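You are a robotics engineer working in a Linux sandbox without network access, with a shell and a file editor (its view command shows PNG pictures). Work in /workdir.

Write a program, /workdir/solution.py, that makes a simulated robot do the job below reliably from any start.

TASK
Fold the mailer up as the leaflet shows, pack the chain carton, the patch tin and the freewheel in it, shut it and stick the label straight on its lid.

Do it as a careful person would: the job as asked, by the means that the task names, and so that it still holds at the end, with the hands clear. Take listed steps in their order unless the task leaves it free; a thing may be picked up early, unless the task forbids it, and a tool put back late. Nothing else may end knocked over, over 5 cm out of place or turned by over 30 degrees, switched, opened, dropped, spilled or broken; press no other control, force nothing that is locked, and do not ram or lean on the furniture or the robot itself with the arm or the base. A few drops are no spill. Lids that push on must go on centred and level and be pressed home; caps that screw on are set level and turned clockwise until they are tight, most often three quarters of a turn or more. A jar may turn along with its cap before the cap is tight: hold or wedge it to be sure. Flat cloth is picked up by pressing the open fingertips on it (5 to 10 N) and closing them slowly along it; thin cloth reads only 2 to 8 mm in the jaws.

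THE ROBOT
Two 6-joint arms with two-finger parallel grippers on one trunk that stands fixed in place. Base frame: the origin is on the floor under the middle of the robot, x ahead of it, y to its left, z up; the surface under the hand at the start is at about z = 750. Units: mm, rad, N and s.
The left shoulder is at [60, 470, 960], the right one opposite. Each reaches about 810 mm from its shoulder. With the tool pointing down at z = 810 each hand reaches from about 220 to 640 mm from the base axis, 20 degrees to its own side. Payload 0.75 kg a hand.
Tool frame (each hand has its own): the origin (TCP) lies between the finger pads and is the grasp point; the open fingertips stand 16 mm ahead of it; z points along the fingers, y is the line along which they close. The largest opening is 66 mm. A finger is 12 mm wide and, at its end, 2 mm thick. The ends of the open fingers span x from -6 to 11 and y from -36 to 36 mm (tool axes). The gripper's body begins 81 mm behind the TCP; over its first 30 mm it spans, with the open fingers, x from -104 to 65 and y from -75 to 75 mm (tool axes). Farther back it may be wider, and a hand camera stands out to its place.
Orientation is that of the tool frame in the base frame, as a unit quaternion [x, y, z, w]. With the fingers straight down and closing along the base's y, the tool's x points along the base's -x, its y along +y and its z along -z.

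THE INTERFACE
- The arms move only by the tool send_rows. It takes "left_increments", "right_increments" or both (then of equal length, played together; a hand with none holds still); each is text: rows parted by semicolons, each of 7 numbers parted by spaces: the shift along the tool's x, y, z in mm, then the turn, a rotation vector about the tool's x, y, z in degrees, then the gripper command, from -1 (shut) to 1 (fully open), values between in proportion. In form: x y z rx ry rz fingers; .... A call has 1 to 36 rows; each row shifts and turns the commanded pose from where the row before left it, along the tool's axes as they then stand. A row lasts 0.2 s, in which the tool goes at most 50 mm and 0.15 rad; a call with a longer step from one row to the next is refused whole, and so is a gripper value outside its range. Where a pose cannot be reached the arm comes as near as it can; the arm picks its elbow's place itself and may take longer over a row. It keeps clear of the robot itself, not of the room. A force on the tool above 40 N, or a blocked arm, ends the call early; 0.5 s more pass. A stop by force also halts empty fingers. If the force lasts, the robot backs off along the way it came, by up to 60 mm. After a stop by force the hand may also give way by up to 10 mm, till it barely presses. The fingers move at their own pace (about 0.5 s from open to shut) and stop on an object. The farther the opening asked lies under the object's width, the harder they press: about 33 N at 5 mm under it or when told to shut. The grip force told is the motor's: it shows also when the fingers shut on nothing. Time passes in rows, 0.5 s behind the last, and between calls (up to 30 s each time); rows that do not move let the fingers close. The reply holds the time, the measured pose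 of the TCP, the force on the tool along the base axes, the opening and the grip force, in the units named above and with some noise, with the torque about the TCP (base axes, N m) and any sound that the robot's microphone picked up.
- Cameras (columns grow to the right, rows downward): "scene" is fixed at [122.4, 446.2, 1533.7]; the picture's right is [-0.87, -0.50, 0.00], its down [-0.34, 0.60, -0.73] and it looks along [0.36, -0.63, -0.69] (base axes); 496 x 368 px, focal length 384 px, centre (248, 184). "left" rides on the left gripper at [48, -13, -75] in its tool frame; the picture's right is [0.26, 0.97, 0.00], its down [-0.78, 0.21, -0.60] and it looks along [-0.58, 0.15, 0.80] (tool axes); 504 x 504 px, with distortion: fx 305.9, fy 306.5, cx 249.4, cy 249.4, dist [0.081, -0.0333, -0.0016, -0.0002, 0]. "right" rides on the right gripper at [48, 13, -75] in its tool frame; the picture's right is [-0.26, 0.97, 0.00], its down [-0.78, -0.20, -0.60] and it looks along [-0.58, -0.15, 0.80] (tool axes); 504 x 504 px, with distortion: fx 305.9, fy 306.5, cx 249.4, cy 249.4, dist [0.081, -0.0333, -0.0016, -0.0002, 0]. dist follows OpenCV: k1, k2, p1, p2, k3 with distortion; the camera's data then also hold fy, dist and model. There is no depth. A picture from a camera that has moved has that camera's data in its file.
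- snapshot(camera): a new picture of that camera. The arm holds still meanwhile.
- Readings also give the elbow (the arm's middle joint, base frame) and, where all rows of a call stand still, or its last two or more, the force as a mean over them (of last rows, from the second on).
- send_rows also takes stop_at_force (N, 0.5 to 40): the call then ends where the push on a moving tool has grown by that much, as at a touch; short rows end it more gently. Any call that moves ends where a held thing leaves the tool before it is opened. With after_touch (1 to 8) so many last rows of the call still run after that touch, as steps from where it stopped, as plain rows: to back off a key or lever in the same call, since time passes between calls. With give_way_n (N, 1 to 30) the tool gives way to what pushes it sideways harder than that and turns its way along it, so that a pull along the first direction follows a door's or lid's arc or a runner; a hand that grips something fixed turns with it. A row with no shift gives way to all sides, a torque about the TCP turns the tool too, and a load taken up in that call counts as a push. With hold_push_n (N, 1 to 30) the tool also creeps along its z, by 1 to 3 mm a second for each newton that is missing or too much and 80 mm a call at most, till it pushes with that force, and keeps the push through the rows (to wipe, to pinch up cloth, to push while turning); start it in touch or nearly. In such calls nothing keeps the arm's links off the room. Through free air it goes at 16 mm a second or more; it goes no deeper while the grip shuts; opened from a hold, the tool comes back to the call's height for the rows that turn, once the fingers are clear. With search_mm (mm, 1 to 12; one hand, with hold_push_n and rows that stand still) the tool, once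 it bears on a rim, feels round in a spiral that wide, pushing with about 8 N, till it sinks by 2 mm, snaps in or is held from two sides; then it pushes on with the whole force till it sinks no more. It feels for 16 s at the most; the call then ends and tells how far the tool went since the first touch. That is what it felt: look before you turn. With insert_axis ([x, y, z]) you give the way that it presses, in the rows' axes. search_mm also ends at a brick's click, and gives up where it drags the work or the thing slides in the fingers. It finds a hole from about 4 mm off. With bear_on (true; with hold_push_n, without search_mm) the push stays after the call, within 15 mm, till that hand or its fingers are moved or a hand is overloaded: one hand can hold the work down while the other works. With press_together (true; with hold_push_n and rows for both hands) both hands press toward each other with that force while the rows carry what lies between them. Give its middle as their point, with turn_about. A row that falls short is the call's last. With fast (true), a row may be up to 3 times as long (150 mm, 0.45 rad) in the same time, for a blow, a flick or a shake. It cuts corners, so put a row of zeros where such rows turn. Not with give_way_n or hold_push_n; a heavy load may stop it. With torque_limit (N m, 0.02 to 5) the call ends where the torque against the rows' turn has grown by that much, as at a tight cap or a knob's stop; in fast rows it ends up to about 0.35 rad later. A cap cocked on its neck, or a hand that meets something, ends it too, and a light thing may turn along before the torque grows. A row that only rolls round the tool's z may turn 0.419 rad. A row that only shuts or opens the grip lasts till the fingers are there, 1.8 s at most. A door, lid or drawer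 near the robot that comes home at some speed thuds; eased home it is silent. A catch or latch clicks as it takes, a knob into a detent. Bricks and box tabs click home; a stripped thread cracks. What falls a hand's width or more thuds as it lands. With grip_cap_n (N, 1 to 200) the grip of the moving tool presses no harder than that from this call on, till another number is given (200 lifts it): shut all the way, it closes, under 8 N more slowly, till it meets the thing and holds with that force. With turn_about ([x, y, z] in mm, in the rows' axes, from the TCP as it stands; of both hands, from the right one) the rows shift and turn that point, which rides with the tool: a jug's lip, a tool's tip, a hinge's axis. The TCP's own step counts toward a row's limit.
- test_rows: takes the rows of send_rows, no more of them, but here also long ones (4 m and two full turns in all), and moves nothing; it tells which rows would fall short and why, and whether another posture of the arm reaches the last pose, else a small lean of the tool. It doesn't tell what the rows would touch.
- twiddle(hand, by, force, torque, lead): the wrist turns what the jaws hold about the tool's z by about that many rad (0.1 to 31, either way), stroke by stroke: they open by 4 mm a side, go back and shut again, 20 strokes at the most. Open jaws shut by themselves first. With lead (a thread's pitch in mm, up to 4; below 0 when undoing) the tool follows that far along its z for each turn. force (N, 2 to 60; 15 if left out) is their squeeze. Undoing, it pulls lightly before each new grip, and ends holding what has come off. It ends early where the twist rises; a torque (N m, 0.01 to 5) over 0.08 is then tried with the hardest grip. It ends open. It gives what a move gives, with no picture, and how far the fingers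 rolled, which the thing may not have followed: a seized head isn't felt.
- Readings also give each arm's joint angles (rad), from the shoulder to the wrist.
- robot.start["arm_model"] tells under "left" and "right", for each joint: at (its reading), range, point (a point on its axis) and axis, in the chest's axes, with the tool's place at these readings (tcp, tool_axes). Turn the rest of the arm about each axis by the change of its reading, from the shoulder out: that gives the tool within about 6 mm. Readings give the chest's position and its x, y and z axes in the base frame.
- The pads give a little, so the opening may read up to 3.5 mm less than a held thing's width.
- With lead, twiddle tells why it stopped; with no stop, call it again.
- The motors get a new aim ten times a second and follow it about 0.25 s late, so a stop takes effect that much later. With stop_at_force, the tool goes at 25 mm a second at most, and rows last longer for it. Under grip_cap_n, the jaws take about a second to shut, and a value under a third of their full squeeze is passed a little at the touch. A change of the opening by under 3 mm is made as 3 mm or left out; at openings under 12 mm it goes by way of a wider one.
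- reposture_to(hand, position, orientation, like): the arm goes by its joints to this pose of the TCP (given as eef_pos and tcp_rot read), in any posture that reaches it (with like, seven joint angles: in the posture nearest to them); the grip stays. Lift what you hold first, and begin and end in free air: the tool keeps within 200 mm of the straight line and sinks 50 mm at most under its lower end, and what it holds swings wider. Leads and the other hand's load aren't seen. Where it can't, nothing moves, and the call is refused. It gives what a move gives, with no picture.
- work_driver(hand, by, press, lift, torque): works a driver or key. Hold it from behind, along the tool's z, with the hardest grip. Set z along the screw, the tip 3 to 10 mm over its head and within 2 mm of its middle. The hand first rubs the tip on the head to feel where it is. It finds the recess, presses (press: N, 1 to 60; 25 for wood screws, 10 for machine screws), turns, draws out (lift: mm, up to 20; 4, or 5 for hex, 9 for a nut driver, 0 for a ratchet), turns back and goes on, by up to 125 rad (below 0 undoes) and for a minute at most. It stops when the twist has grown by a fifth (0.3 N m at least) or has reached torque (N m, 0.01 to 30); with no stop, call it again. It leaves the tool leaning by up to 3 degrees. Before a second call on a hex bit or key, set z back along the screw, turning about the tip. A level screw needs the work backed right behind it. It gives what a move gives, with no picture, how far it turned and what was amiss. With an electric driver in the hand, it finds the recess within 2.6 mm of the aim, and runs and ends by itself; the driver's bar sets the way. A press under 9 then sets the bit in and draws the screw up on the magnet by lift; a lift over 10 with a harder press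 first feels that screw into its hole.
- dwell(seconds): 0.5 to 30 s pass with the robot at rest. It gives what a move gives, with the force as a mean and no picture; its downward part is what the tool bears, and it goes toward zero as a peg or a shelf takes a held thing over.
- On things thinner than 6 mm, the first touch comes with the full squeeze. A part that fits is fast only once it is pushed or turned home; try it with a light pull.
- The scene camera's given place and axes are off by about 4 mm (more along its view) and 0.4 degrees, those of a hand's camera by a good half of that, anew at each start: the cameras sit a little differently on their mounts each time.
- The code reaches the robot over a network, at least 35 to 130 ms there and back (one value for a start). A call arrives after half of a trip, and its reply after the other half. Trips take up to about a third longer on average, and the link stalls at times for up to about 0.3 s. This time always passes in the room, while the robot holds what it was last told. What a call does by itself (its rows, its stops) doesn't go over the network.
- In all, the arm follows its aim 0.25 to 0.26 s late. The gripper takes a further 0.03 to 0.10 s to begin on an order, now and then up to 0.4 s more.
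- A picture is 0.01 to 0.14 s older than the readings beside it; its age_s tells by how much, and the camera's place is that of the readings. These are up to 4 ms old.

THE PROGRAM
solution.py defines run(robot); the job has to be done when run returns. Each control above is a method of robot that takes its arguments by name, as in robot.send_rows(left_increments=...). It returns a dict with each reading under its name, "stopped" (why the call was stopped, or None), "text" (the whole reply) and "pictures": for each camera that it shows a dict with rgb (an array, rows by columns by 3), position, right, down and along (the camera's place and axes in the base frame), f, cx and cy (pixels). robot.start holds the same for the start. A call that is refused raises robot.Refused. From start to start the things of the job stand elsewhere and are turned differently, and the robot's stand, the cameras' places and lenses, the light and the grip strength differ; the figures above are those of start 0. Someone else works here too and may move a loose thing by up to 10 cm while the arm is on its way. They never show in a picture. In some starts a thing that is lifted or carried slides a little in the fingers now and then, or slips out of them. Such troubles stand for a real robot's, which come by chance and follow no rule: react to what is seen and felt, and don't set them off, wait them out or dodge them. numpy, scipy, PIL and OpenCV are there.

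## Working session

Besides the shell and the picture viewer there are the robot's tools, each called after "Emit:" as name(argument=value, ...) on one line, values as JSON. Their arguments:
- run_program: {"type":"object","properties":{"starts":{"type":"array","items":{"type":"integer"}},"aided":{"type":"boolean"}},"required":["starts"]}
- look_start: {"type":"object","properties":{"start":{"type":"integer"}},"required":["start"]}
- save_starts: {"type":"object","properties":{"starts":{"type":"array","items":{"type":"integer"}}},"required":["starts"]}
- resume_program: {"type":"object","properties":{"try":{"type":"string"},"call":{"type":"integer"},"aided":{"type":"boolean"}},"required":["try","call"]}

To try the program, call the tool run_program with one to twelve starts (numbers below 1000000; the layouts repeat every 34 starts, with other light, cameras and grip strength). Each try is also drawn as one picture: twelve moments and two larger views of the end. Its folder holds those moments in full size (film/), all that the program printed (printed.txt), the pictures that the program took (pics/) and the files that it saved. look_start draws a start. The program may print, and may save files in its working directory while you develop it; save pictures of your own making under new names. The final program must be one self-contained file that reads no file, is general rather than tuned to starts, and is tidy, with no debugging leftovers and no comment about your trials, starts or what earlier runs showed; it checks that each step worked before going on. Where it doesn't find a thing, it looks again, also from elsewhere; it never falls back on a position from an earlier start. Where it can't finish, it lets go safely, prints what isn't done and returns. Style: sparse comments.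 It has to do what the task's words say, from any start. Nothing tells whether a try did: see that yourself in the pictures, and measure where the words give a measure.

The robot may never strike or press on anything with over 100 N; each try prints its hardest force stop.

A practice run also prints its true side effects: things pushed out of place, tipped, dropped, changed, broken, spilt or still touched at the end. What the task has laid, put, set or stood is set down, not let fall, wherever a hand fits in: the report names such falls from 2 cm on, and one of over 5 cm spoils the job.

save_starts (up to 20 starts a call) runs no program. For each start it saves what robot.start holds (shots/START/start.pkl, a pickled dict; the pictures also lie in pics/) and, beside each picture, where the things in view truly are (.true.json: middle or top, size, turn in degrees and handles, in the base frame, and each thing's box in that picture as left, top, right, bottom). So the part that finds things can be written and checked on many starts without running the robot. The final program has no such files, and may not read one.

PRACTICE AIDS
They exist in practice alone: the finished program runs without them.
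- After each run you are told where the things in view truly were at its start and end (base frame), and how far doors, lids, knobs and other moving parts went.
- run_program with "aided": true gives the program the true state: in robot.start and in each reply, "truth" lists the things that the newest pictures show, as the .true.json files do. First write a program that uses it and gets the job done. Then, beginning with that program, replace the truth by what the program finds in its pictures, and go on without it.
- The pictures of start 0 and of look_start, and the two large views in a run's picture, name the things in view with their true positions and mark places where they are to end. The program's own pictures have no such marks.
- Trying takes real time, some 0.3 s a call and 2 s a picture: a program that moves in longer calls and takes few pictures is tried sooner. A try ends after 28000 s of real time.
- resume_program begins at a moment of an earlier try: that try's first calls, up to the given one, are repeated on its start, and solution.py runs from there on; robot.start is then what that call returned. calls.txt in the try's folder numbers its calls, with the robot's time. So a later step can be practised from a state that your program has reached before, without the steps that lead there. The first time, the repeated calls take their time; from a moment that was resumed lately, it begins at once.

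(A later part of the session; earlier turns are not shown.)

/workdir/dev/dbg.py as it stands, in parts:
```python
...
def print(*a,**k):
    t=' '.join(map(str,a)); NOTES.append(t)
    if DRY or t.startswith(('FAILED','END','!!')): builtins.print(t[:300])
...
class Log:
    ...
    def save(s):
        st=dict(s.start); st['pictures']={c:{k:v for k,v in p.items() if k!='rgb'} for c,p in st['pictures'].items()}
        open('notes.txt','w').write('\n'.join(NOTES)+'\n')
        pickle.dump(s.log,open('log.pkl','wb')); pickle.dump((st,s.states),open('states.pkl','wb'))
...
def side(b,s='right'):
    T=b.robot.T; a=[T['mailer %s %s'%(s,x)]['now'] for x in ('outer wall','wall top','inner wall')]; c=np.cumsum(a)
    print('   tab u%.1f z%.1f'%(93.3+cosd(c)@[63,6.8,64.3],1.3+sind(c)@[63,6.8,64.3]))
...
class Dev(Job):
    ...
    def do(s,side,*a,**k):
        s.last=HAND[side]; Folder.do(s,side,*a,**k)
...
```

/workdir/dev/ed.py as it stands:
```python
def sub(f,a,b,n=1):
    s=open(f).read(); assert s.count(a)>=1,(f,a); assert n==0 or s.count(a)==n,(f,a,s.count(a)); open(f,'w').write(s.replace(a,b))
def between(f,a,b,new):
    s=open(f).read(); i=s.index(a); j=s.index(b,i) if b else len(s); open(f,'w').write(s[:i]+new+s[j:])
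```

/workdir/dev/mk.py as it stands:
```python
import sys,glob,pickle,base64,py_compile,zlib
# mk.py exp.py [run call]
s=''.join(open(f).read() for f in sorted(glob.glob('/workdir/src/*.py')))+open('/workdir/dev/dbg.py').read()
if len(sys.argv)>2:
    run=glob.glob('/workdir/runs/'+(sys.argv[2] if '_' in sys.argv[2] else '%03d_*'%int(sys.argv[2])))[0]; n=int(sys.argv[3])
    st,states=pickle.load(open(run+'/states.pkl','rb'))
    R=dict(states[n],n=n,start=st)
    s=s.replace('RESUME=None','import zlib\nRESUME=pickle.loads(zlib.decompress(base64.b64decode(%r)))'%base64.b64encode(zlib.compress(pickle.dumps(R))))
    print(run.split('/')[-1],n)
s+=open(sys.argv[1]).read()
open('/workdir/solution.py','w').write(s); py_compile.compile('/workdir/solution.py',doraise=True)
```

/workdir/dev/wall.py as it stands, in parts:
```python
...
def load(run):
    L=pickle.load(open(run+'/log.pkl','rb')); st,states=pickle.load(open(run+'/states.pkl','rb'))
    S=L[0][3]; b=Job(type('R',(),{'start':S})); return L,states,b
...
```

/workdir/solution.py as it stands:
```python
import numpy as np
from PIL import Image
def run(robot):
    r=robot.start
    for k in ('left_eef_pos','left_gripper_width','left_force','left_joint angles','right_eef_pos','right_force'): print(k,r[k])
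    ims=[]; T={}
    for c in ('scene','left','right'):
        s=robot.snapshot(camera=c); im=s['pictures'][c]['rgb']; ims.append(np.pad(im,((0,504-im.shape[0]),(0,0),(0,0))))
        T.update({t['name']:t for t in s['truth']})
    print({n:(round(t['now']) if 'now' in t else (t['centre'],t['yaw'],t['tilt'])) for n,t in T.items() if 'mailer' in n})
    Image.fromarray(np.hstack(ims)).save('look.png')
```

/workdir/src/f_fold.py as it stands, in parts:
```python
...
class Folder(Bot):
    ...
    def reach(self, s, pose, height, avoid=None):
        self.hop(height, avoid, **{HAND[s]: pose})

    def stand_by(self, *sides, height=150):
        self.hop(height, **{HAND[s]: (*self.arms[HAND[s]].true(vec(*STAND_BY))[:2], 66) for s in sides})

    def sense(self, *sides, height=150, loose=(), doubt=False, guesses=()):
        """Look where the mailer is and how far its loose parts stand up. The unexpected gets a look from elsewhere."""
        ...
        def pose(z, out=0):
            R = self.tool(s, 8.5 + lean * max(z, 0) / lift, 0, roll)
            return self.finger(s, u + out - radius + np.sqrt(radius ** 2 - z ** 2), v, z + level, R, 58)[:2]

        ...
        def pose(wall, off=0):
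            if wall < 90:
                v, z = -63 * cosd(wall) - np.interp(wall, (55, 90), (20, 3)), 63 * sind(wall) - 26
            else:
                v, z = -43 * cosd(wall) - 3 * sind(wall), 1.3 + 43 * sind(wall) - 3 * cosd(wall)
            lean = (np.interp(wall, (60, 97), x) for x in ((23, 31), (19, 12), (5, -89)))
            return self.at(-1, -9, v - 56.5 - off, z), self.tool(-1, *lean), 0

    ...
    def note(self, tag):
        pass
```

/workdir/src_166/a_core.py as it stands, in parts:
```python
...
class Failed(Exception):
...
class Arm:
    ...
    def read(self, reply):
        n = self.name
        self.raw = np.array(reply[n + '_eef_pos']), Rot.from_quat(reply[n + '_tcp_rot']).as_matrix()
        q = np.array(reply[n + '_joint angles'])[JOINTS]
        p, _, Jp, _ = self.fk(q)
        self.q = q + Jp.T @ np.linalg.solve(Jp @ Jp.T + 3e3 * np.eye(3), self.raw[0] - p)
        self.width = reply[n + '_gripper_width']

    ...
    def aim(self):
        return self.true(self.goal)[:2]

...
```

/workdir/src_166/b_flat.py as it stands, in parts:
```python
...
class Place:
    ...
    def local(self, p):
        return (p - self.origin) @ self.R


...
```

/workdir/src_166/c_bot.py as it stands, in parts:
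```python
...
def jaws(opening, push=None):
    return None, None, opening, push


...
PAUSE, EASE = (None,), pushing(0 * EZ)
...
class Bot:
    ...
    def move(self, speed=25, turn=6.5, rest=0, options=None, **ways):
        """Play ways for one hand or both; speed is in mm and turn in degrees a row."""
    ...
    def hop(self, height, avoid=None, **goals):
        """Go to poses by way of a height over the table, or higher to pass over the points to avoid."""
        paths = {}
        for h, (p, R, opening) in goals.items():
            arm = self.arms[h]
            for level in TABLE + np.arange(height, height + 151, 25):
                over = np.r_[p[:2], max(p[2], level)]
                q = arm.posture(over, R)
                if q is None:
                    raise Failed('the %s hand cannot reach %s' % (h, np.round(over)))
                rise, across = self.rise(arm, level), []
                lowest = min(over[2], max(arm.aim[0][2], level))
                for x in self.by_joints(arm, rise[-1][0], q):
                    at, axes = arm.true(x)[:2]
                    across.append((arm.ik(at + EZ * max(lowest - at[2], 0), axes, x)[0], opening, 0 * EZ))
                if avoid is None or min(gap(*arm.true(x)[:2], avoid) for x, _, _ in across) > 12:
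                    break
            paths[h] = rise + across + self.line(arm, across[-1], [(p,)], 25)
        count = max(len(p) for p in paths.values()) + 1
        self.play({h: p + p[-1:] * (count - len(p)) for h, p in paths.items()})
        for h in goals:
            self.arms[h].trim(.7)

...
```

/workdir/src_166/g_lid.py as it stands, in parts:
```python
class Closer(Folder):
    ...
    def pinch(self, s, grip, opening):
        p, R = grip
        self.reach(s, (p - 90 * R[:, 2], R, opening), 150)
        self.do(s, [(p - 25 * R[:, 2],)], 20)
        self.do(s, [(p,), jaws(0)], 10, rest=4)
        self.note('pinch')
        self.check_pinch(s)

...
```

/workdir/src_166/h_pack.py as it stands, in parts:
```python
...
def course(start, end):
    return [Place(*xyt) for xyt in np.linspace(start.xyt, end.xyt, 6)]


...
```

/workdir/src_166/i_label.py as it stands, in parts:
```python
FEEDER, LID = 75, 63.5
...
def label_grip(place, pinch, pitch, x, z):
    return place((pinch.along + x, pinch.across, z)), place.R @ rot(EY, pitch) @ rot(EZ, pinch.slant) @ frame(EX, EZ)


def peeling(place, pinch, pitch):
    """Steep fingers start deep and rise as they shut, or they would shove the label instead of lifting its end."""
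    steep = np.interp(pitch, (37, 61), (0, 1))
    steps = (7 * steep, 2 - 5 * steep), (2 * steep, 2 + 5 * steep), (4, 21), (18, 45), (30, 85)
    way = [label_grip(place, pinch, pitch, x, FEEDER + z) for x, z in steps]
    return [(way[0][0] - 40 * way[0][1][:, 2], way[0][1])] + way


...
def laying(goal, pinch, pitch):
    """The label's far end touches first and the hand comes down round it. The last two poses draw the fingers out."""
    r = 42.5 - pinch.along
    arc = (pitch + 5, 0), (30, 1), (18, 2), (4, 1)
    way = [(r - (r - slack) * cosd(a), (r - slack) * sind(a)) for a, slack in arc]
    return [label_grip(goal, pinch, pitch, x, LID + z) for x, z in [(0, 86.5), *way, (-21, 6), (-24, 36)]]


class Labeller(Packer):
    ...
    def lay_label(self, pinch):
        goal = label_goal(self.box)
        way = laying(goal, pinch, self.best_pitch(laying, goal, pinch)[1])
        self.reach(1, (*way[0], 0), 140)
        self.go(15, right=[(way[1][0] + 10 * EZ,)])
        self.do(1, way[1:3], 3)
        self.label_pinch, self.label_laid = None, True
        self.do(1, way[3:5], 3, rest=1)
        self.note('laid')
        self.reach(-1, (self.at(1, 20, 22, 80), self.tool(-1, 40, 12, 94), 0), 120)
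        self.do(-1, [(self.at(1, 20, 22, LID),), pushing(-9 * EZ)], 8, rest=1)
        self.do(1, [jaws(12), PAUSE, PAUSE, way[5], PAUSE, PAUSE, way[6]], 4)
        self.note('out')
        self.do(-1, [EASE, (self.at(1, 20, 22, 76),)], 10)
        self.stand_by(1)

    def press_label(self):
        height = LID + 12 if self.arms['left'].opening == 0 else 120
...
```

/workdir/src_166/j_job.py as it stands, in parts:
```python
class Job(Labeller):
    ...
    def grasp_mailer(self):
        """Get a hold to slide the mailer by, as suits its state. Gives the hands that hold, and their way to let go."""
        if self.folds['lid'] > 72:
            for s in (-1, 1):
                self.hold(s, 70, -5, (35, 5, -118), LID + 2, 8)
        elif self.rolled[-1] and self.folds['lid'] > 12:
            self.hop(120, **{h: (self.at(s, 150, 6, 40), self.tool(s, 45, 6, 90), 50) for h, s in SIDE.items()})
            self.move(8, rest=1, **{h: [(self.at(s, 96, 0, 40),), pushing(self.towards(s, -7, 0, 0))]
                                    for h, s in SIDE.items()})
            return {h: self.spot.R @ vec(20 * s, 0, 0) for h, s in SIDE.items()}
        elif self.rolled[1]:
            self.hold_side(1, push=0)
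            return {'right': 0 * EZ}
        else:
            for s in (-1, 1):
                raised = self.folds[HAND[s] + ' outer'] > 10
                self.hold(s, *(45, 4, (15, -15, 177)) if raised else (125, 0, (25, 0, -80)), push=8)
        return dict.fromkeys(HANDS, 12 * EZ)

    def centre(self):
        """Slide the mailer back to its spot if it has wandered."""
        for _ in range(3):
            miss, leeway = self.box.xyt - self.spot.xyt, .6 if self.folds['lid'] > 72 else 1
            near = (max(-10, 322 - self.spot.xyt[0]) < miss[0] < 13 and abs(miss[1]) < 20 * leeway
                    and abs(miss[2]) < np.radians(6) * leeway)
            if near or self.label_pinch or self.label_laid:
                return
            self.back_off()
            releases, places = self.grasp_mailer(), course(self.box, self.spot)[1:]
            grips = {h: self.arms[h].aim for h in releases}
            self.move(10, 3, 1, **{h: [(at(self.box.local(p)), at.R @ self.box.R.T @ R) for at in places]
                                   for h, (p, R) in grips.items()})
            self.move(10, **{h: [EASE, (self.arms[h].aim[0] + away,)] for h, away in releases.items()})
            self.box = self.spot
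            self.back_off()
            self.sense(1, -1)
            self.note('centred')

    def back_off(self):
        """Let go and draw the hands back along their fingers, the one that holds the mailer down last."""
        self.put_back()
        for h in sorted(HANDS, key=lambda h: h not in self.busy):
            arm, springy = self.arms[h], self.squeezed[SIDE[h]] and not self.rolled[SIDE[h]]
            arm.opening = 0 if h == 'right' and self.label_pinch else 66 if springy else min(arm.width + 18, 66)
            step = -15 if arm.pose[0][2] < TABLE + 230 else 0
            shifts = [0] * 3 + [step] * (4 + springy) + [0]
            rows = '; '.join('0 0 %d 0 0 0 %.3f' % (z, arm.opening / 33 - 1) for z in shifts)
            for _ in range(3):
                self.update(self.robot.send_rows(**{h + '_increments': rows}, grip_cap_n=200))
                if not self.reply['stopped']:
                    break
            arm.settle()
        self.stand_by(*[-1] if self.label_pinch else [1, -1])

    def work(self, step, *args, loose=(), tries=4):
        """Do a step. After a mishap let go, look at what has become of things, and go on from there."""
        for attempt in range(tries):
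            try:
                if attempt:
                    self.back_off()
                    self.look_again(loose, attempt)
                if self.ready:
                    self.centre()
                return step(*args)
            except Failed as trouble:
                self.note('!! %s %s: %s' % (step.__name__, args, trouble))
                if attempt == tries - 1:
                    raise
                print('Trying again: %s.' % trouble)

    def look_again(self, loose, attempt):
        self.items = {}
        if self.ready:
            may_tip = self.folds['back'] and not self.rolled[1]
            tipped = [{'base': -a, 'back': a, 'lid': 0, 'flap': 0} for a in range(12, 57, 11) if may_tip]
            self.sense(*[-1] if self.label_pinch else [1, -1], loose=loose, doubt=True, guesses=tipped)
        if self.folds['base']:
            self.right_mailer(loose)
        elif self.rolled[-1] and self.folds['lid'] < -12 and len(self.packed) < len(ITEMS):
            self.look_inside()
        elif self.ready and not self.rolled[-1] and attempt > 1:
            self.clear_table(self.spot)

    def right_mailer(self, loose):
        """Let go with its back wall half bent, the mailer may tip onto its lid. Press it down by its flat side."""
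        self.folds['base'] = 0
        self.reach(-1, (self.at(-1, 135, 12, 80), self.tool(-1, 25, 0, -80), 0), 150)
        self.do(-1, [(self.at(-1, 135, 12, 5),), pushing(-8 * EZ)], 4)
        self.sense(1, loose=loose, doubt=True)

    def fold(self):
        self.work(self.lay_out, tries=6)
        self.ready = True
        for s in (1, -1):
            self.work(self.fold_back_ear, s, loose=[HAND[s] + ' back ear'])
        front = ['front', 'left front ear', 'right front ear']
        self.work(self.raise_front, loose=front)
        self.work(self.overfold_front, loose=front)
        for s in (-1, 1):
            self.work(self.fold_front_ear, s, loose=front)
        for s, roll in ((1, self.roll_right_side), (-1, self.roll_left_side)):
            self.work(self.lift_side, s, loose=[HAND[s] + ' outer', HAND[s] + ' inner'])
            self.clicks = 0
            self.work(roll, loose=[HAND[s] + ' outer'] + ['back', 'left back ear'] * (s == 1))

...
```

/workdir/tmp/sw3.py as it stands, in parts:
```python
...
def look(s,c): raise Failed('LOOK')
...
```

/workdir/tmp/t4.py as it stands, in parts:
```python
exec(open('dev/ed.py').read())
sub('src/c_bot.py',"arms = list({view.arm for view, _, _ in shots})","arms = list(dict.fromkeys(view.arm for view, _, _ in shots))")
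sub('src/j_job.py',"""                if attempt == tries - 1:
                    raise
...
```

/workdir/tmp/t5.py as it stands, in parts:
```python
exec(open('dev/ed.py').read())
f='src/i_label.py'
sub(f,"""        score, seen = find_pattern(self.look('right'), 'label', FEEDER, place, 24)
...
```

```bash
cd /workdir && python - <<'E'
exec(open('dev/ed.py').read())
f='src/j_job.py'
sub(f,'''            for s in (-1, 1):
                raised = self.folds''','''            for s in (1, -1):
                raised = self.folds''')
between(f,'    def centre(self):','    def back_off(self):','''    def may_tip(self):
        """Let go with its back wall half bent, the mailer may tip onto its lid."""
        return self.folds['back'] and not self.rolled[1]

    def at_spot(self, leeway):
        (x, y, turn), sideways = self.box.xyt - self.spot.xyt, min(leeway, .6 if self.folds['lid'] > 72 else 1)
        return (max(-10, 322 - self.spot.xyt[0]) < x < 13 * leeway and abs(y) < 20 * sideways
                and abs(np.degrees(turn)) < 6 * sideways)

    def centre(self, leeway):
        """Slide the mailer back to its spot if it has wandered."""
        for _ in range(3):
            if self.at_spot(leeway) or self.label_pinch or self.label_laid:
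                return
            if not self.may_tip():
                self.back_off()
            releases, places = self.grasp_mailer(), course(self.box, self.spot)[1:]
            grips = {h: self.arms[h].aim for h in releases}
            self.move(10, 3, 1, **{h: [(at(self.box.local(p)), at.R @ self.box.R.T @ R) for at in places]
                                   for h, (p, R) in grips.items()})
            self.box = self.spot
            if self.may_tip():
                self.sense(-1)
                return
            self.move(10, **{h: [EASE, (self.arms[h].aim[0] + away,)] for h, away in releases.items()})
            self.back_off()
            self.sense(1, -1)
            self.note('centred')

''')
sub(f,'''        for attempt in range(tries):
            try:''','''        leeway = 1
        for attempt in range(tries):
            try:''')
sub(f,"self.centre()","self.centre(leeway)")
sub(f,'''                print('Trying again: %s.' % trouble)''','''                if isinstance(trouble, OutOfReach):
                    leeway = .5
                print('Trying again: %s.' % trouble)''')
sub(f,'''            may_tip = self.folds['back'] and not self.rolled[1]
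''','')
sub(f,"for a in range(12, 57, 11) if may_tip]","for a in range(12, 57, 11) if self.may_tip()]")
sub(f,'''"""Let go with its back wall half bent, the mailer may tip onto its lid. Press it down by its flat side."""''','''"""Press a tipped mailer down by its flat side."""''')
f='src/c_bot.py'
sub(f,"raise Failed('the %s hand cannot reach","raise OutOfReach('the %s hand cannot reach",2)
f='src/i_label.py'
sub(f,'''    return [label_grip(goal, pinch, pitch, x, LID + z) for x, z in [(0, 86.5), *way, (-21, 6), (-24, 36)]]''',
'''    out = [(-55 - pinch.along, 6), (-58 - pinch.along, 36)]
    return [label_grip(goal, pinch, pitch, x, LID + z) for x, z in [(0, 86.5), *way, *out]]''')
sub(f,'''        self.do(-1, [EASE, (self.at(1, 20, 22, 76),)], 10)
        self.stand_by(1)
''','''        self.stand_by(1)
        self.do(-1, [EASE, (self.at(1, 20, 22, 76),)], 10)
''')
E
grep -n -A2 "^class Failed" src/a_core.py; grep -n "cannot reach\|out of reach" src/*.py | cut -c1-130; grep -n "^def course" -A6 src/*.py; cat dev/e48.py; grep -n "turned\|spot\|free" runs/144_start330/notes.txt | cut -c1-110
```

```text
21:class Failed(Exception):
22-    pass
23-
src/a_core.py:140:        """Joint angles for a pose, with the elbow up and the wrist unflipped; None if out of reach."""
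src/c_bot.py:121:                    raise OutOfReach('the %s hand cannot reach %s' % (h, np.round(over)))
src/c_bot.py:171:                    raise OutOfReach('the %s hand cannot reach %s' % (arm.name, np.round(p0 + (p1 - p0) * f)))
src/c_bot.py:195:            short = re.search(r'out of reach.*?row (\d+).*?short by ([\d.]+)', self.reply.get('text', ''))
src/h_pack.py:266:            raise Failed('the %s is out of reach' % name)
src/i_label.py:102:            raise Failed('the label is out of reach')
src/h_pack.py:22:def course(start, end):
src/h_pack.py-23-    return [Place(*xyt) for xyt in np.linspace(start.xyt, end.xyt, 6)]
src/h_pack.py-24-
src/h_pack.py-25-
src/h_pack.py-26-def clearance(name, place, obstacles):
src/h_pack.py-27-    """How far a thing is from the nearest of some (points, margin)."""
src/h_pack.py-28-    half, round_off = np.array(ITEMS[name].size[:2]) / 2, 34 * (name == 'freewheel')
QUIET=()
@guarded
def run(b,robot,V):
    b.fold()
    b.fill()
    b.close()
    b.label()
2:29 survey {'patch': (610, 91, 141), 'freew': (275, 223, 0), 'chain': (483, 118, 102)}
3:29 room 688 389 -644 spot [348. -25. 750.] l [-371.1  -77.5  323.3] e[-1.7 -0.3  1.4] F[ 1 11  2] w66 [338 -
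13:66 survey {'patch': (572, 186, 147), 'freew': (600, 280, 0), 'chain': (490, 293, 0)}
51:219 turned l [-100.7   56.9   47. ] e[-2.4 -1.  -4.5] F[ 7  8 -5] w2 [354 -24 751 y-91 t0] FW88 LBE75 LFE90
52:221 free l [-100.5   67.3   48.1] e[-2.3 -1.1 -2. ] F[-6 -6  2] w44 [353 -24 751 y-91 t0] BW18 FW88 LBE82 L
54:223 turned l [-99.6  43.7  52.1] e[-1.2  2.5  5.1] F[4 5 2] w2 [354 -24 751 y-92 t0] FW88 LBE76 LFE90 RBE10
55:225 free l [-99.8  50.8  48.6] e[-1.4 -0.3 -0.5] F[-8 -7  1] w44 [354 -24 751 y-92 t0] BW26 FW88 LBE82 LFE9
57:227 turned l [-92.   41.8  48.9] e[-1.   0.8  3.1] F[7 3 3] w2 [354 -24 751 y-92 t0] BW70 FW88 LBE88 LFE90 
104:319 survey {'patch': (570, 187, 147), 'freew': (600, 280, 0), 'chain': (491, 292, 0)}
125:386 inside freewheel 1.90 [40.4  0.7  0. ] l [-48.  -10.  142.2] e[-1.1 -3.6 -8.3] F[1 2 3] w66 [358 -31 7
148:457 free l [-158.4  -44.7  109. ] e[ 2.7  1.  -1.6] F[ 3  7 -8] w10 [363 -36 751 y-92 t0] BW91 FW90 LFE90 
149:460 free l [-10.6  61.9  45.7] e[ 1.4 -2.1 -1.3] F[14 19 -4] w0 [363 -36 751 y-92 t0] BW91 FW90 LFE90 LIW9
```

```bash
cd /workdir && python - <<'E'
exec(open('dev/ed.py').read())
sub('src/a_core.py','''class Failed(Exception):
    pass
''','''class Failed(Exception):
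    pass


class OutOfReach(Failed):
    pass
''')
E
cat > tmp/lab1.py <<'E'
import numpy as np
from scipy.spatial.transform import Rotation as Rot
from PIL import Image
np.set_printoptions(suppress=True,precision=1)
def run(robot):
    S={}; ims=[]
    def show(tag,r):
        s=robot.snapshot(camera='right'); ims.append(s['pictures']['right']['rgb'])
        T={t['name']:t for t in s['truth']}; l=T.get('label'); m=T.get('mailer lid')
        if l and 'l0' not in S: S['l0']=l
        l0=S['l0']; y=np.radians(l0['yaw']+90); R=np.array([[np.cos(y),np.sin(y),0],[-np.sin(y),np.cos(y),0],[0,0,1]]); S['R']=R
        Q=Rot.from_quat(r['right_tcp_rot']); S['T']=Q.as_matrix(); tip=np.array(r['right_eef_pos'])+Q.apply([4.7,0,16])
        print(tag,l and (R@(np.array(l['centre'])-l0['centre']),l['tilt'],l['yaw']),m and (m.get('middle') or m.get('at') or m.get('position'),m['now']),'tip',R@(tip-l0['centre']),'w',r['right_gripper_width'],np.round(R@r['right_force']),np.round(R@r['left_force']),r.get('stopped'))
    def go(rows,**k):
        return robot.send_rows(right_increments='; '.join('%.2f %.2f %.2f 0 0 0 %.3f'%(*(S['T'].T@S['R'].T@np.array(d,float)),w/33-1) for d,w in rows),**k)
    show('start',robot.start)
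    Z=(0,0,0)
    exec(PLAN,dict(locals()))
    while len(ims)%4: ims.append(ims[0]*0)
    Image.fromarray(np.vstack([np.hstack(ims[i:i+4]) for i in range(0,len(ims),4)])).resize((1280,80*len(ims))).save('look.png')
PLAN='''
show('open',go([(Z,12)]*3))
for i in range(5): show('out%d'%i,go([((-4,0,1),12)]*2+[(Z,12)]))
show('up',go([((0,0,4),12)]*8))
'''
E
cp tmp/lab1.py solution.py
```

```text
(no output)
```

Emit:
resume_program(try="166_start352", call=527, aided=true)

```text
start 352: the program ran to its end; ended at 1439 s after 15 calls; force stops 0; side effects: spares label is still touched; spares box lid is still touched; picture: runs/168_start352/film.png
truly, at the start (base frame, mm): mailer middle [306.0, -210.0, 751.0], turned -58.0 degrees; chain carton middle [537.0, 195.0, 759.0], turned -149.0 degrees; patch tin middle [308.0, 220.0, 758.0], turned -173.0 degrees; freewheel middle [250.0, 81.0, 758.0], turned -179.0 degrees; label middle [311.0, -612.0, 825.0], turned -70.0 degrees; mailer left lid wing middle [399.0, -28.0, 751.0], turned to 0.0 degrees (shut 90.0, open 0.0); mailer left back ear middle [319.0, -66.0, 751.0], turned to 0.0 degrees (shut 90.0, open 0.0); mailer right outer wall middle [372.0, -316.0, 751.0], turned to -0.0 degrees (shut 90.0, open 0.0); mailer right wall top middle [390.0, -345.0, 751.0], turned to 0.0 degrees (shut 90.0, open 0.0); mailer right back ear middle [440.0, -262.0, 751.0], turned to 0.0 degrees (shut 90.0, open 0.0); mailer right inner wall middle [408.0, -375.0, 751.0], turned to 0.0 degrees (shut 90.0, open 0.0); mailer right front ear middle [293.0, -353.0, 751.0], turned to -0.0 degrees (shut 90.0, open 0.0); mailer left wall top middle [222.0, -74.0, 751.0], turned to 0.0 degrees (shut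 90.0, open 0.0); mailer left inner wall middle [204.0, -45.0, 751.0], turned to 0.0 degrees (shut 90.0, open 0.0); mailer left outer wall middle [240.0, -103.0, 751.0], turned to -0.0 degrees (shut 90.0, open 0.0); mailer back wall middle [381.0, -163.0, 751.0], turned to -0.0 degrees (shut 90.0, open 0.0)
truly, at the end (base frame, mm): mailer middle [351.0, -40.0, 751.0], turned -91.0 degrees; chain carton middle [360.0, -40.0, 779.0], turned -92.0 degrees; mailer inside top [355.0, -40.0, 753.0], turned -91.0 degrees; patch tin middle [369.0, -9.0, 761.0], turned 179.0 degrees; freewheel middle [360.0, -82.0, 761.0], turned 41.0 degrees; label middle [354.0, -58.0, 820.0], turned -89.0 degrees; mailer lid middle [352.0, -40.0, 814.0], turned to 89.3 degrees (shut 90.0, open 0.0); mailer tuck flap middle [297.0, -39.0, 785.0], turned to 90.3 degrees (shut 90.0, open 0.0); mailer back wall middle [407.0, -41.0, 783.0], turned to 91.2 degrees (shut 90.0, open 0.0); mailer front wall middle [295.0, -39.0, 783.0], turned to 89.1 degrees (shut 90.0, open 0.0); mailer right wall top middle [350.0, -130.0, 815.0], turned to 88.7 degrees (shut 90.0, open 0.0); mailer right inner wall middle [350.0, -126.0, 784.0], turned to 90.6 degrees (shut 90.0, open 0.0); mailer right outer wall middle [350.0, -133.0, 783.0], turned to 89.6 degrees (shut 90.0, open 0.0); mailer left lid wing middle [353.0, 40.0, 791.0], turned to 95.2 degrees (shut 90.0, open 0.0); mailer left back ear middle [384.0, 50.0, 781.0], turned to 89.5 degrees (shut 90.0, open 0.0); mailer leaflet middle [717.0, -211.0, 883.0], turned -91.0 degrees
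truly, parts that move: mailer left lid wing turns from 90 (shut) to 0 (open) degrees: 0 at the start, -0.7 to 159.6 on the way, 95.2 at the end; mailer left back ear turns from 90 (shut) to 0 (open) degrees: 0 at the start, -0.1 to 172 on the way, 89.5 at the end; mailer right outer wall turns from 90 (shut) to 0 (open) degrees: -0 at the start, -0.1 to 91.1 on the way, 89.6 at the end; mailer right wall top turns from 90 (shut) to 0 (open) degrees: 0 at the start, 0 to 98.3 on the way, 88.7 at the end; mailer right back ear turns from 90 (shut) to 0 (open) degrees: 0 at the start, -0.1 to 172 on the way, 89.7 at the end; mailer right inner wall turns from 90 (shut) to 0 (open) degrees: 0 at the start, 0 to 105.4 on the way, 90.6 at the end; mailer right front ear turns from 90 (shut) to 0 (open) degrees: -0 at the start, -54.8 to 151.1 on the way, 89.5 at the end; mailer left wall top turns from 90 (shut) to 0 (open) degrees: 0 at the start, -0.1 to 98.3 on the way, 81.7 at the end
start (array([0., 0., 0.]), 2, -88.0) (None, 91.4) tip [-21.2 -13.6  -4.1] w 0.2 [-0. -5.  5.] [ 1.  0. 17.] None
open (array([-1.,  0., -3.]), 2, -88.0) (None, 91.4) tip [-19.8 -13.5  -2.6] w 11.5 [2. 3. 6.] [ 2. -0. 17.] None
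out0 (array([-1.,  0., -3.]), 2, -88.0) (None, 91.3) tip [-20.1 -13.8  -2.6] w 11.0 [11.  8.  2.] [-0.  2. 19.] None
out1 (array([-5.1, -1.8, -3. ]), 2, -88.0) (None, 91.2) tip [-24.  -16.2  -2.4] w 10.6 [15. 13.  1.] [ 0.  0. 16.] None
out2 (array([-10.2,  -5.6,  -3. ]), 2, -88.0) (None, 91.2) tip [-29.7 -19.3  -2.6] w 10.6 [18. 11. -0.] [-1. -1. 18.] None
out3 (array([-14.3,  -7.5,  -3. ]), 2, -88.0) (None, 91.2) tip [-34.5 -21.3  -2.3] w 10.6 [21.  9. -2.] [-4. -1. 17.] None
out4 (array([-21.4, -10.3,  -3. ]), 2, -88.0) (None, 91.2) tip [-41.  -23.6  -2.2] w 10.6 [21.  7. -4.] [-5. -0. 17.] None
up (array([-30.5, -13.9,   0. ]), 1, -89.0) (None, 89.3) tip [-50.1 -27.1   1.8] w 13.0 [ 18.  10. -18.] [-7. -0. 17.] None
```

```bash
cd /workdir && cat > dev/outstat.py <<'E'
import glob,re,sys,os
rows=[]
for a in sys.argv[1:]:
  for run in sorted(glob.glob('runs/'+a)):
    if not os.path.exists(run+'/notes.txt'): continue
    t=open(run+'/notes.txt',errors='ignore').read()
    f=lambda tag:re.findall(r'\d+ %s r \[(.*?)\] e\[(.*?)\] F\[(.*?)\] w(\d+) \[(\d+) (-?\d+) \d+ y(-?\d+)'%tag,t)
    l,o=f('laid'),f('out'); e=re.findall(r'END.*?\[(\d+) (-?\d+) \d+ y(-?\d+)',t); g=re.findall(r'slant=(-?\d+)\), (\d+)',t)
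    if l and o and e:
        l,o,e=l[-1],o[-1],e[-1]; v=lambda s:[round(float(x)) for x in s.split()]
        rows.append((v(l[0])[1]-v(l[1])[1],'%s %s laid%s out e%s F%s box%s'%(run[5:].replace('_start',':'),g and ','.join(g[-1]),v(l[0]),v(o[1]),v(o[2]),[int(e[i])-int(l[4+i]) for i in range(3)])))
rows.sort()
for a,s in rows[:3]+rows[-16:]: print(a,s)
print([a for a,s in rows])
E
python dev/outstat.py '12[1-9]*' '13*' '14*'
```

```text
-36 132:264 10,34 laid[22, -34, 76] out e[2, 0, -2] F[-7, 3, -6] box[0, -2, 0]
-36 132:266 -30,43 laid[20, -32, 75] out e[0, 2, 0] F[-11, 5, -5] box[1, -3, -1]
-36 137:310 10,34 laid[17, -34, 76] out e[0, -1, 1] F[-7, 4, -6] box[0, 0, 0]
-32 132:262 -30,40 laid[21, -31, 73] out e[1, -1, -2] F[-13, 4, -5] box[0, 0, 0]
-32 132:267 -30,34 laid[21, -30, 72] out e[-2, 0, -2] F[-6, 2, -5] box[0, -2, 0]
-31 121:204 20,35 laid[20, -27, 74] out e[0, 2, -2] F[-5, 3, -6] box[-1, -2, 0]
-31 121:219 0,35 laid[20, -27, 75] out e[1, 0, -1] F[-7, 2, -5] box[0, 0, 0]
-31 123:259 0,34 laid[18, -28, 72] out e[-1, 0, -1] F[-8, 3, -5] box[0, 0, 0]
-31 144:337 -10,34 laid[20, -28, 74] out e[1, 0, -1] F[-10, 3, -6] box[0, 0, 0]
-31 144:340 20,34 laid[19, -29, 73] out e[2, 0, 0] F[-7, 4, -6] box[0, 0, 0]
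-30 123:260 -40,37 laid[20, -27, 73] out e[0, 1, -1] F[-11, 5, -6] box[1, -2, 0]
-30 132:271 0,34 laid[19, -26, 73] out e[0, 1, 0] F[-6, 3, -4] box[0, 0, 0]
-29 121:215 -10,60 laid[20, -27, 71] out e[1, 0, -2] F[-11, 3, -4] box[0, 0, 0]
-29 121:237 0,35 laid[20, -27, 74] out e[2, 0, -1] F[-6, 2, -5] box[0, -2, 0]
-29 123:254 -10,46 laid[22, -28, 73] out e[0, -1, 0] F[-9, 3, -6] box[0, 0, 0]
-29 123:258 0,34 laid[19, -26, 74] out e[1, 1, -1] F[-8, 4, -5] box[0, 0, 0]
-29 132:257 -10,34 laid[19, -24, 73] out e[3, 3, -2] F[-9, 3, -5] box[0, 0, 0]
-29 137:312 -20,34 laid[22, -27, 72] out e[0, 0, 0] F[-9, 3, -5] box[0, 0, 0]
-29 144:335 -30,34 laid[21, -27, 72] out e[0, 1, -2] F[-12, 5, -6] box[0, 0, 0]
[-36, -36, -36, -36, -35, -35, -35, -35, -35, -35, -34, -34, -34, -33, -33, -33, -33, -33, -33, -33, -33, -33, -32, -32, -32, -32, -32, -32, -32, -31, -31, -31, -31, -31, -30, -30, -29, -29, -29, -29, -29, -29, -29]
```

View /workdir/runs/168_start352/look.png

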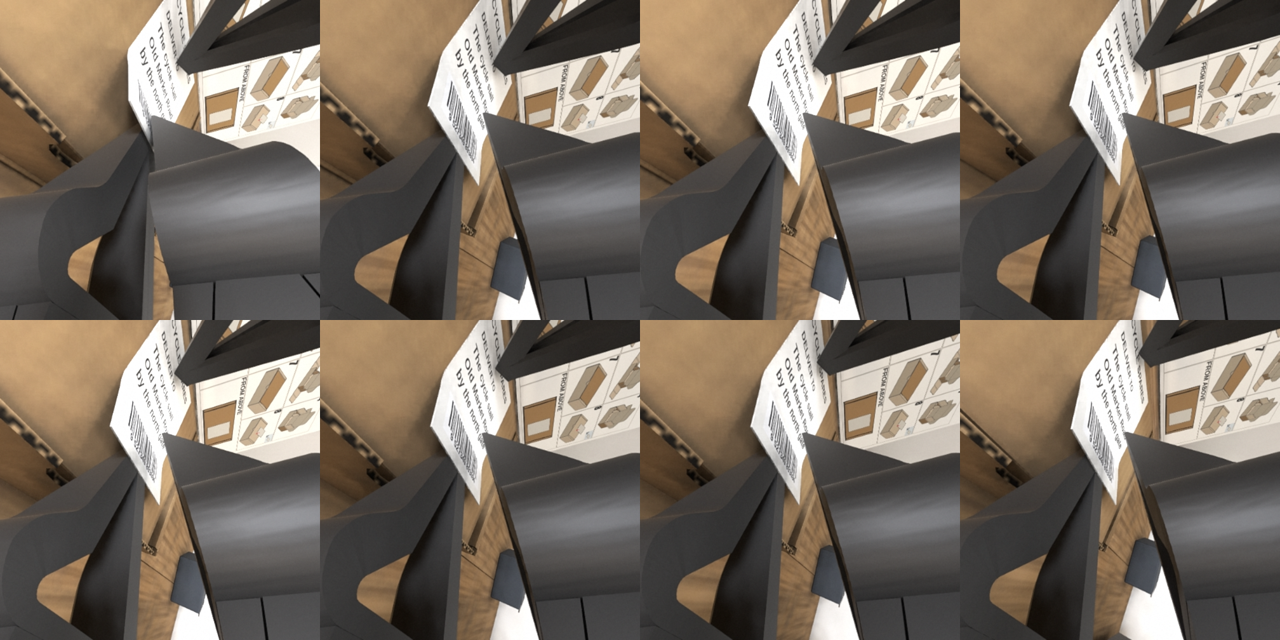

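```bash
cd /workdir && python - <<'E'
s=open('tmp/lab1.py').read().split("PLAN='''")[0]
open('tmp/lab1_head.py','w').write(s)
open('solution.py','w').write(s+"""PLAN='''
show('open',go([(Z,12)]*3))
show('a',go([((1.5,0,4),14)]*4+[(Z,14)]))
show('b',go([((3,0,3),14)]*3+[(Z,14)]))
show('c',go([((3,0,2),14)]*3+[(Z,14)]))
show('d',go([((2,0,3),14)]*3+[(Z,14)]))
show('e',go([((1,0,3),14)]*3+[(Z,14)]))
show('f',go([((0,0,4),14)]*3+[(Z,14)]))
'''
""")
E
```

```text
(no output)
```

Emit:
resume_program(try="166_start352", call=527, aided=true)

```text
start 352: the program ran to its end; ended at 1440 s after 15 calls; force stops 0; side effects: spares label is still touched; spares box lid is still touched; picture: runs/169_start352/film.png
truly, at the start (base frame, mm): mailer middle [306.0, -210.0, 751.0], turned -58.0 degrees; chain carton middle [537.0, 195.0, 759.0], turned -149.0 degrees; patch tin middle [308.0, 220.0, 758.0], turned -173.0 degrees; freewheel middle [250.0, 81.0, 758.0], turned -179.0 degrees; label middle [311.0, -612.0, 825.0], turned -70.0 degrees; mailer left lid wing middle [399.0, -28.0, 751.0], turned to 0.0 degrees (shut 90.0, open 0.0); mailer left back ear middle [319.0, -66.0, 751.0], turned to 0.0 degrees (shut 90.0, open 0.0); mailer right outer wall middle [372.0, -316.0, 751.0], turned to -0.0 degrees (shut 90.0, open 0.0); mailer right wall top middle [390.0, -345.0, 751.0], turned to 0.0 degrees (shut 90.0, open 0.0); mailer right back ear middle [440.0, -262.0, 751.0], turned to 0.0 degrees (shut 90.0, open 0.0); mailer right inner wall middle [408.0, -375.0, 751.0], turned to 0.0 degrees (shut 90.0, open 0.0); mailer right front ear middle [293.0, -353.0, 751.0], turned to -0.0 degrees (shut 90.0, open 0.0); mailer left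 wall top middle [222.0, -74.0, 751.0], turned to 0.0 degrees (shut 90.0, open 0.0); mailer left inner wall middle [204.0, -45.0, 751.0], turned to 0.0 degrees (shut 90.0, open 0.0); mailer left outer wall middle [240.0, -103.0, 751.0], turned to -0.0 degrees (shut 90.0, open 0.0); mailer back wall middle [381.0, -163.0, 751.0], turned to -0.0 degrees (shut 90.0, open 0.0)
truly, at the end (base frame, mm): label middle [390.0, -43.0, 821.0], turned -87.0 degrees; mailer lid middle [387.0, -25.0, 814.0], turned to 91.3 degrees (shut 90.0, open 0.0); mailer tuck flap middle [331.0, -25.0, 786.0], turned to 88.1 degrees (shut 90.0, open 0.0); mailer front wall middle [327.0, -25.0, 783.0], turned to 89.4 degrees (shut 90.0, open 0.0); mailer back wall middle [441.0, -24.0, 783.0], turned to 88.9 degrees (shut 90.0, open 0.0); mailer right wall top middle [385.0, -115.0, 815.0], turned to 88.7 degrees (shut 90.0, open 0.0); mailer right inner wall middle [385.0, -111.0, 784.0], turned to 90.6 degrees (shut 90.0, open 0.0); mailer right outer wall middle [385.0, -118.0, 783.0], turned to 89.6 degrees (shut 90.0, open 0.0); mailer leaflet middle [717.0, -211.0, 883.0], turned -91.0 degrees
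truly, parts that move: mailer left lid wing turns from 90 (shut) to 0 (open) degrees: 0 at the start, 0 to 0 on the way, 0 at the end; mailer left back ear turns from 90 (shut) to 0 (open) degrees: 0 at the start, 0 to 0 on the way, 0 at the end; mailer right outer wall turns from 90 (shut) to 0 (open) degrees: -0 at the start, -0 to 89.6 on the way, 89.6 at the end; mailer right wall top turns from 90 (shut) to 0 (open) degrees: 0 at the start, 0 to 88.8 on the way, 88.7 at the end; mailer right back ear turns from 90 (shut) to 0 (open) degrees: 0 at the start, 0 to 0 on the way, 0 at the end; mailer right inner wall turns from 90 (shut) to 0 (open) degrees: 0 at the start, 0 to 90.6 on the way, 90.6 at the end; mailer right front ear turns from 90 (shut) to 0 (open) degrees: -0 at the start, -0 to 89.5 on the way, 89.5 at the end; mailer left wall top turns from 90 (shut) to 0 (open) degrees: 0 at the start, 0 to 0 on the way, 0 at the end
start (array([0., 0., 0.]), 2, -88.0) (None, 91.4) tip [-21.2 -13.6  -4.1] w 0.2 [-0. -5.  5.] [ 1.  0. 17.] None
open (array([-1.,  0., -3.]), 2, -88.0) (None, 91.4) tip [-19.8 -13.5  -2.6] w 11.5 [2. 3. 6.] [ 2. -0. 17.] None
a (array([-1.,  0., -3.]), 2, -88.0) (None, 91.5) tip [-18.9 -13.8  -1.5] w 13.9 [ 1.  1. -1.] [ 1. -0. 18.] None
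b (array([-1.,  0., -2.]), 2, -88.0) (None, 91.5) tip [-18.5 -13.2  -1.1] w 14.6 [-8. -2. -2.] [-0. -0. 17.] None
c (array([ 2. , -0.1, -2. ]), 2, -88.0) (None, 91.5) tip [-15.8 -13.1  -0.9] w 15.6 [-10.  -2.  -6.] [ 5. -3. 17.] None
d (array([ 4. , -0.1, -1. ]), 2, -87.0) (None, 91.5) tip [-14.  -13.2  -0. ] w 15.8 [-12.   1. -10.] [ 5. -4. 15.] None
e (array([ 5. , -0.2,  1. ]), 1, -87.0) (None, 91.5) tip [-12.3 -13.1   1.8] w 16.3 [-10.   5. -14.] [ 7. -5. 15.] None
f (array([ 6. , -0.2,  1. ]), 0, -87.0) (None, 91.3) tip [-11.7 -13.3   2.3] w 16.3 [ -5.  13. -20.] [ 6. -5. 15.] None
```

View /workdir/runs/169_start352/look.png

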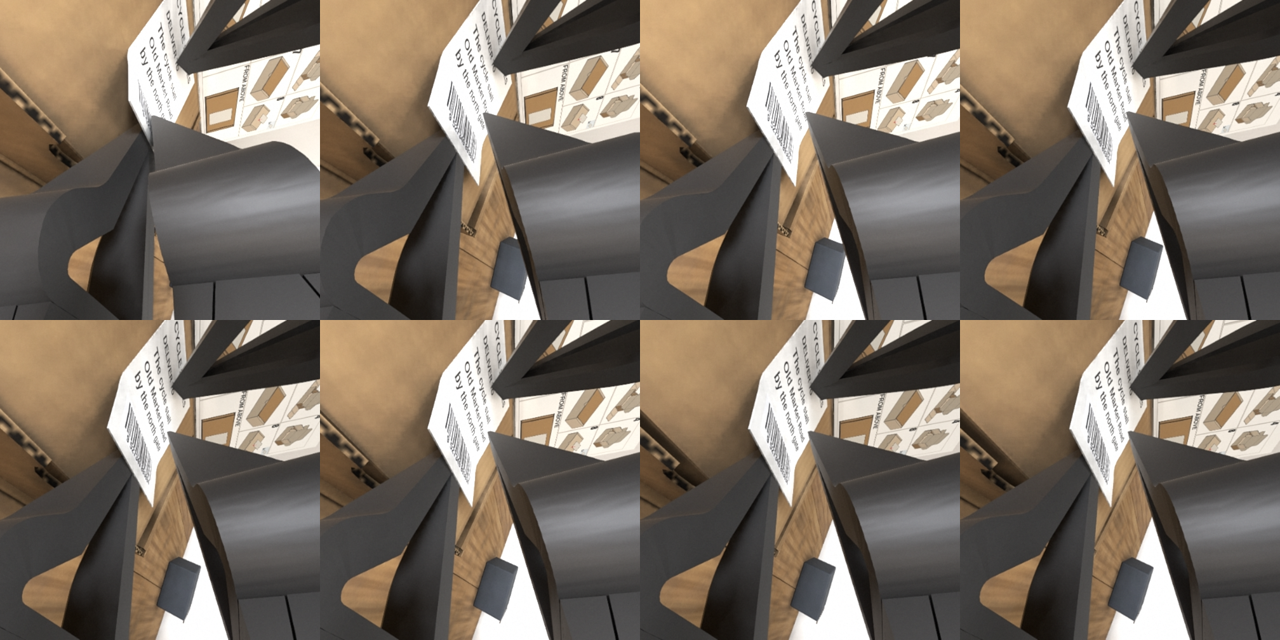

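```bash
cd /workdir && cat > dev/e68.py <<'E'
QUIET=()
@guarded
def run(b,robot,V):
    place=b.label_home; pinch,pitch=Pinch(slant=-40),37
    b.look('right')
    way=peeling(place,pinch,pitch); R=way[1][1]
    b.reach(1,(*way[0],30),160)
    def lab():
        b.look('right'); l=robot.T['label']; return vec(*l['centre']),l['tilt']
    l0=lab()[0]
    for depth in (10,12,14,16,18,20,22):
        moved=(lab()[0]-l0)@place.R
        p=label_grip(place,pinch,pitch,moved[0]+depth-9.5,FEEDER+2)[0]
        b.do(1,[(p-12*R[:,2],R,22),(p,)],4,rest=1); b.do(1,[jaws(0)],rest=8); l1=lab()[0]
        tip=(b.arms['right'].pose[0]-l1)@place.R; w=b.arms['right'].width
        b.do(1,[jaws(14),PAUSE,PAUSE,(p-25*place.R[:,0],)],3,rest=1); l2,t=lab()
        print('!!',depth,'tip',tip,w,'shoved',(l1-l0)@place.R,'after',(l2-l0)@place.R,t)
        if abs((l2-l0)@place.R[:,0])>14: break
E
python dev/mk.py dev/e68.py 161_start180 22
```

```text
161_start180 22
```

Emit:
resume_program(try="161_start180", call=22, aided=true)

```text
start 180: the program ran to its end; ended at 131 s after 46 calls; force stops 0; side effects: none; picture: runs/170_start180/film.png
truly, at the start (base frame, mm): mailer middle [394.0, -172.0, 751.0], turned -108.0 degrees; chain carton middle [502.0, 275.0, 759.0], turned 35.0 degrees; mailer inside top [398.0, -173.0, 753.0], turned -108.0 degrees; patch tin middle [572.0, 73.0, 758.0], turned -176.0 degrees; freewheel middle [360.0, 173.0, 758.0], turned -152.0 degrees; label middle [541.0, -463.0, 825.0], turned -59.0 degrees; mailer left front ear middle [347.0, -36.0, 751.0], turned to -0.0 degrees (shut 90.0, open 0.0); mailer left inner wall middle [453.0, 13.0, 751.0], turned to 0.0 degrees (shut 90.0, open 0.0); mailer left wall top middle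 [443.0, -20.0, 751.0], turned to 0.0 degrees (shut 90.0, open 0.0); mailer left outer wall middle [432.0, -53.0, 751.0], turned to -0.0 degrees (shut 90.0, open 0.0); mailer right outer wall middle [356.0, -291.0, 751.0], turned to -0.0 degrees (shut 90.0, open 0.0); mailer right wall top middle [345.0, -324.0, 751.0], turned to 0.0 degrees (shut 90.0, open 0.0); mailer right back ear middle [441.0, -308.0, 751.0], turned to 0.0 degrees (shut 90.0, open 0.0); mailer right inner wall middle [334.0, -357.0, 751.0], turned to 0.0 degrees (shut 90.0, open 0.0); mailer right front ear middle [276.0, -255.0, 751.0], turned to -0.0 degrees (shut 90.0, open 0.0); mailer back wall middle [478.0, -199.0, 751.0], turned to -0.0 degrees (shut 90.0, open 0.0)
truly, at the end (base frame, mm): mailer middle [394.0, -172.0, 751.0], turned -108.0 degrees; chain carton middle [502.0, 275.0, 759.0], turned 35.0 degrees; mailer inside top [398.0, -173.0, 753.0], turned -108.0 degrees; patch tin middle [572.0, 73.0, 758.0], turned -176.0 degrees; freewheel middle [360.0, 173.0, 758.0], turned -152.0 degrees; label middle [543.0, -465.0, 826.0], turned -59.0 degrees; label feeder middle [578.0, -442.0, 787.0], turned -59.0 degrees; mailer right inner wall middle [334.0, -357.0, 751.0], turned to 0.0 degrees (shut 90.0, open 0.0); mailer back wall middle [478.0, -199.0, 751.0], turned to -0.0 degrees (shut 90.0, open 0.0); mailer front wall middle [310.0, -145.0, 751.0], turned to 0.0 degrees (shut 90.0, open 0.0); mailer left inner wall middle [453.0, 13.0, 751.0], turned to 0.0 degrees (shut 90.0, open 0.0); mailer left outer wall middle [432.0, -53.0, 751.0], turned to -0.0 degrees (shut 90.0, open 0.0)
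truly, parts that move: mailer left front ear turns from 90 (shut) to 0 (open) degrees: -0 at the start, -0 to -0 on the way, -0 at the end; mailer left inner wall turns from 90 (shut) to 0 (open) degrees: 0 at the start, 0 to 0 on the way, 0 at the end; mailer left wall top turns from 90 (shut) to 0 (open) degrees: 0 at the start, 0 to 0 on the way, 0 at the end; mailer left outer wall turns from 90 (shut) to 0 (open) degrees: -0 at the start, -0 to -0 on the way, -0 at the end; mailer right outer wall turns from 90 (shut) to 0 (open) degrees: -0 at the start, -0 to -0 on the way, -0 at the end; mailer right wall top turns from 90 (shut) to 0 (open) degrees: 0 at the start, 0 to 0 on the way, 0 at the end; mailer right back ear turns from 90 (shut) to 0 (open) degrees: 0 at the start, 0 to 0 on the way, 0 at the end; mailer right inner wall turns from 90 (shut) to 0 (open) degrees: 0 at the start, 0 to 0 on the way, 0 at the end
!! 10 tip [-35.3  -2.1   1.1] 0.5 shoved [ 6.5 -2.7  8. ] after [ 2.6 -1.5  0. ] 0
!! 12 tip [-28.3  -0.3  -1.9] 0.2 shoved [ 4.8 -1.7  9. ] after [ 2.6 -1.5  0. ] 0
!! 14 tip [-26.2  -0.4  -3.4] 0.2 shoved [ 4.8 -1.7  9. ] after [ 2.6 -1.5  0. ] 0
!! 16 tip [-25.1   0.4  -4.4] 0.2 shoved [ 4.8 -1.7  9. ] after [ 1.7 -1.   0. ] 0
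!! 18 tip [-23.7  -0.2  -4.9] 0.2 shoved [ 4.8 -1.7  9. ] after [ 1.2 -1.9  0. ] 0
!! 20 tip [-22.1   0.6  -6.2] 0.2 shoved [ 4.8 -1.7 10. ] after [ 0.7 -2.7  0. ] 1
!! 22 tip [-19.9   2.6  -6. ] 0.2 shoved [ 3.8 -3.4  9. ] after [ 0.7 -2.7  1. ] 0
END 68 131.1 [394 -172 751 y-108 t0]
```

```bash
cd /workdir && cat > tmp/depth.py <<'E'
import glob,json,sys,builtins
src=''.join(open(f).read() for f in sorted(glob.glob('/workdir/src/*.py'))); exec(src)
from PIL import Image
ims=[]
for run in sys.argv[1:]:
    fs=sorted(glob.glob('runs/%s/pics/*_left.png'%run))
    best=None
    for f in fs[-8:]:
        im=np.array(Image.open(f).convert('RGB')); j=json.load(open(f[:-4]+'.json'))
        if 'position' in j and abs(j['position'][2]-1065)<45 and j['along'][1]<-.3 and j['along'][2]<-.8 and j['position'][1]<150: best=im; print(f,j['position'])
    if best is not None: ims.append(cv2.resize(best[150:320,190:430],None,fx=1.3,fy=1.3,interpolation=cv2.INTER_CUBIC))
Image.fromarray(np.hstack(ims)).save('tmp/m.png')
E
python tmp/depth.py 166_start350 166_start351 166_start352 166_start347
```

```text
runs/166_start350/pics/539_left.png [406.9, 37.8, 1031.8]
runs/166_start351/pics/547_left.png [412.6, 34.2, 1040.7]
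runs/166_start352/pics/579_left.png [406.9, 39.4, 1030.0]
runs/166_start347/pics/533_left.png [415.2, 38.6, 1041.7]
```

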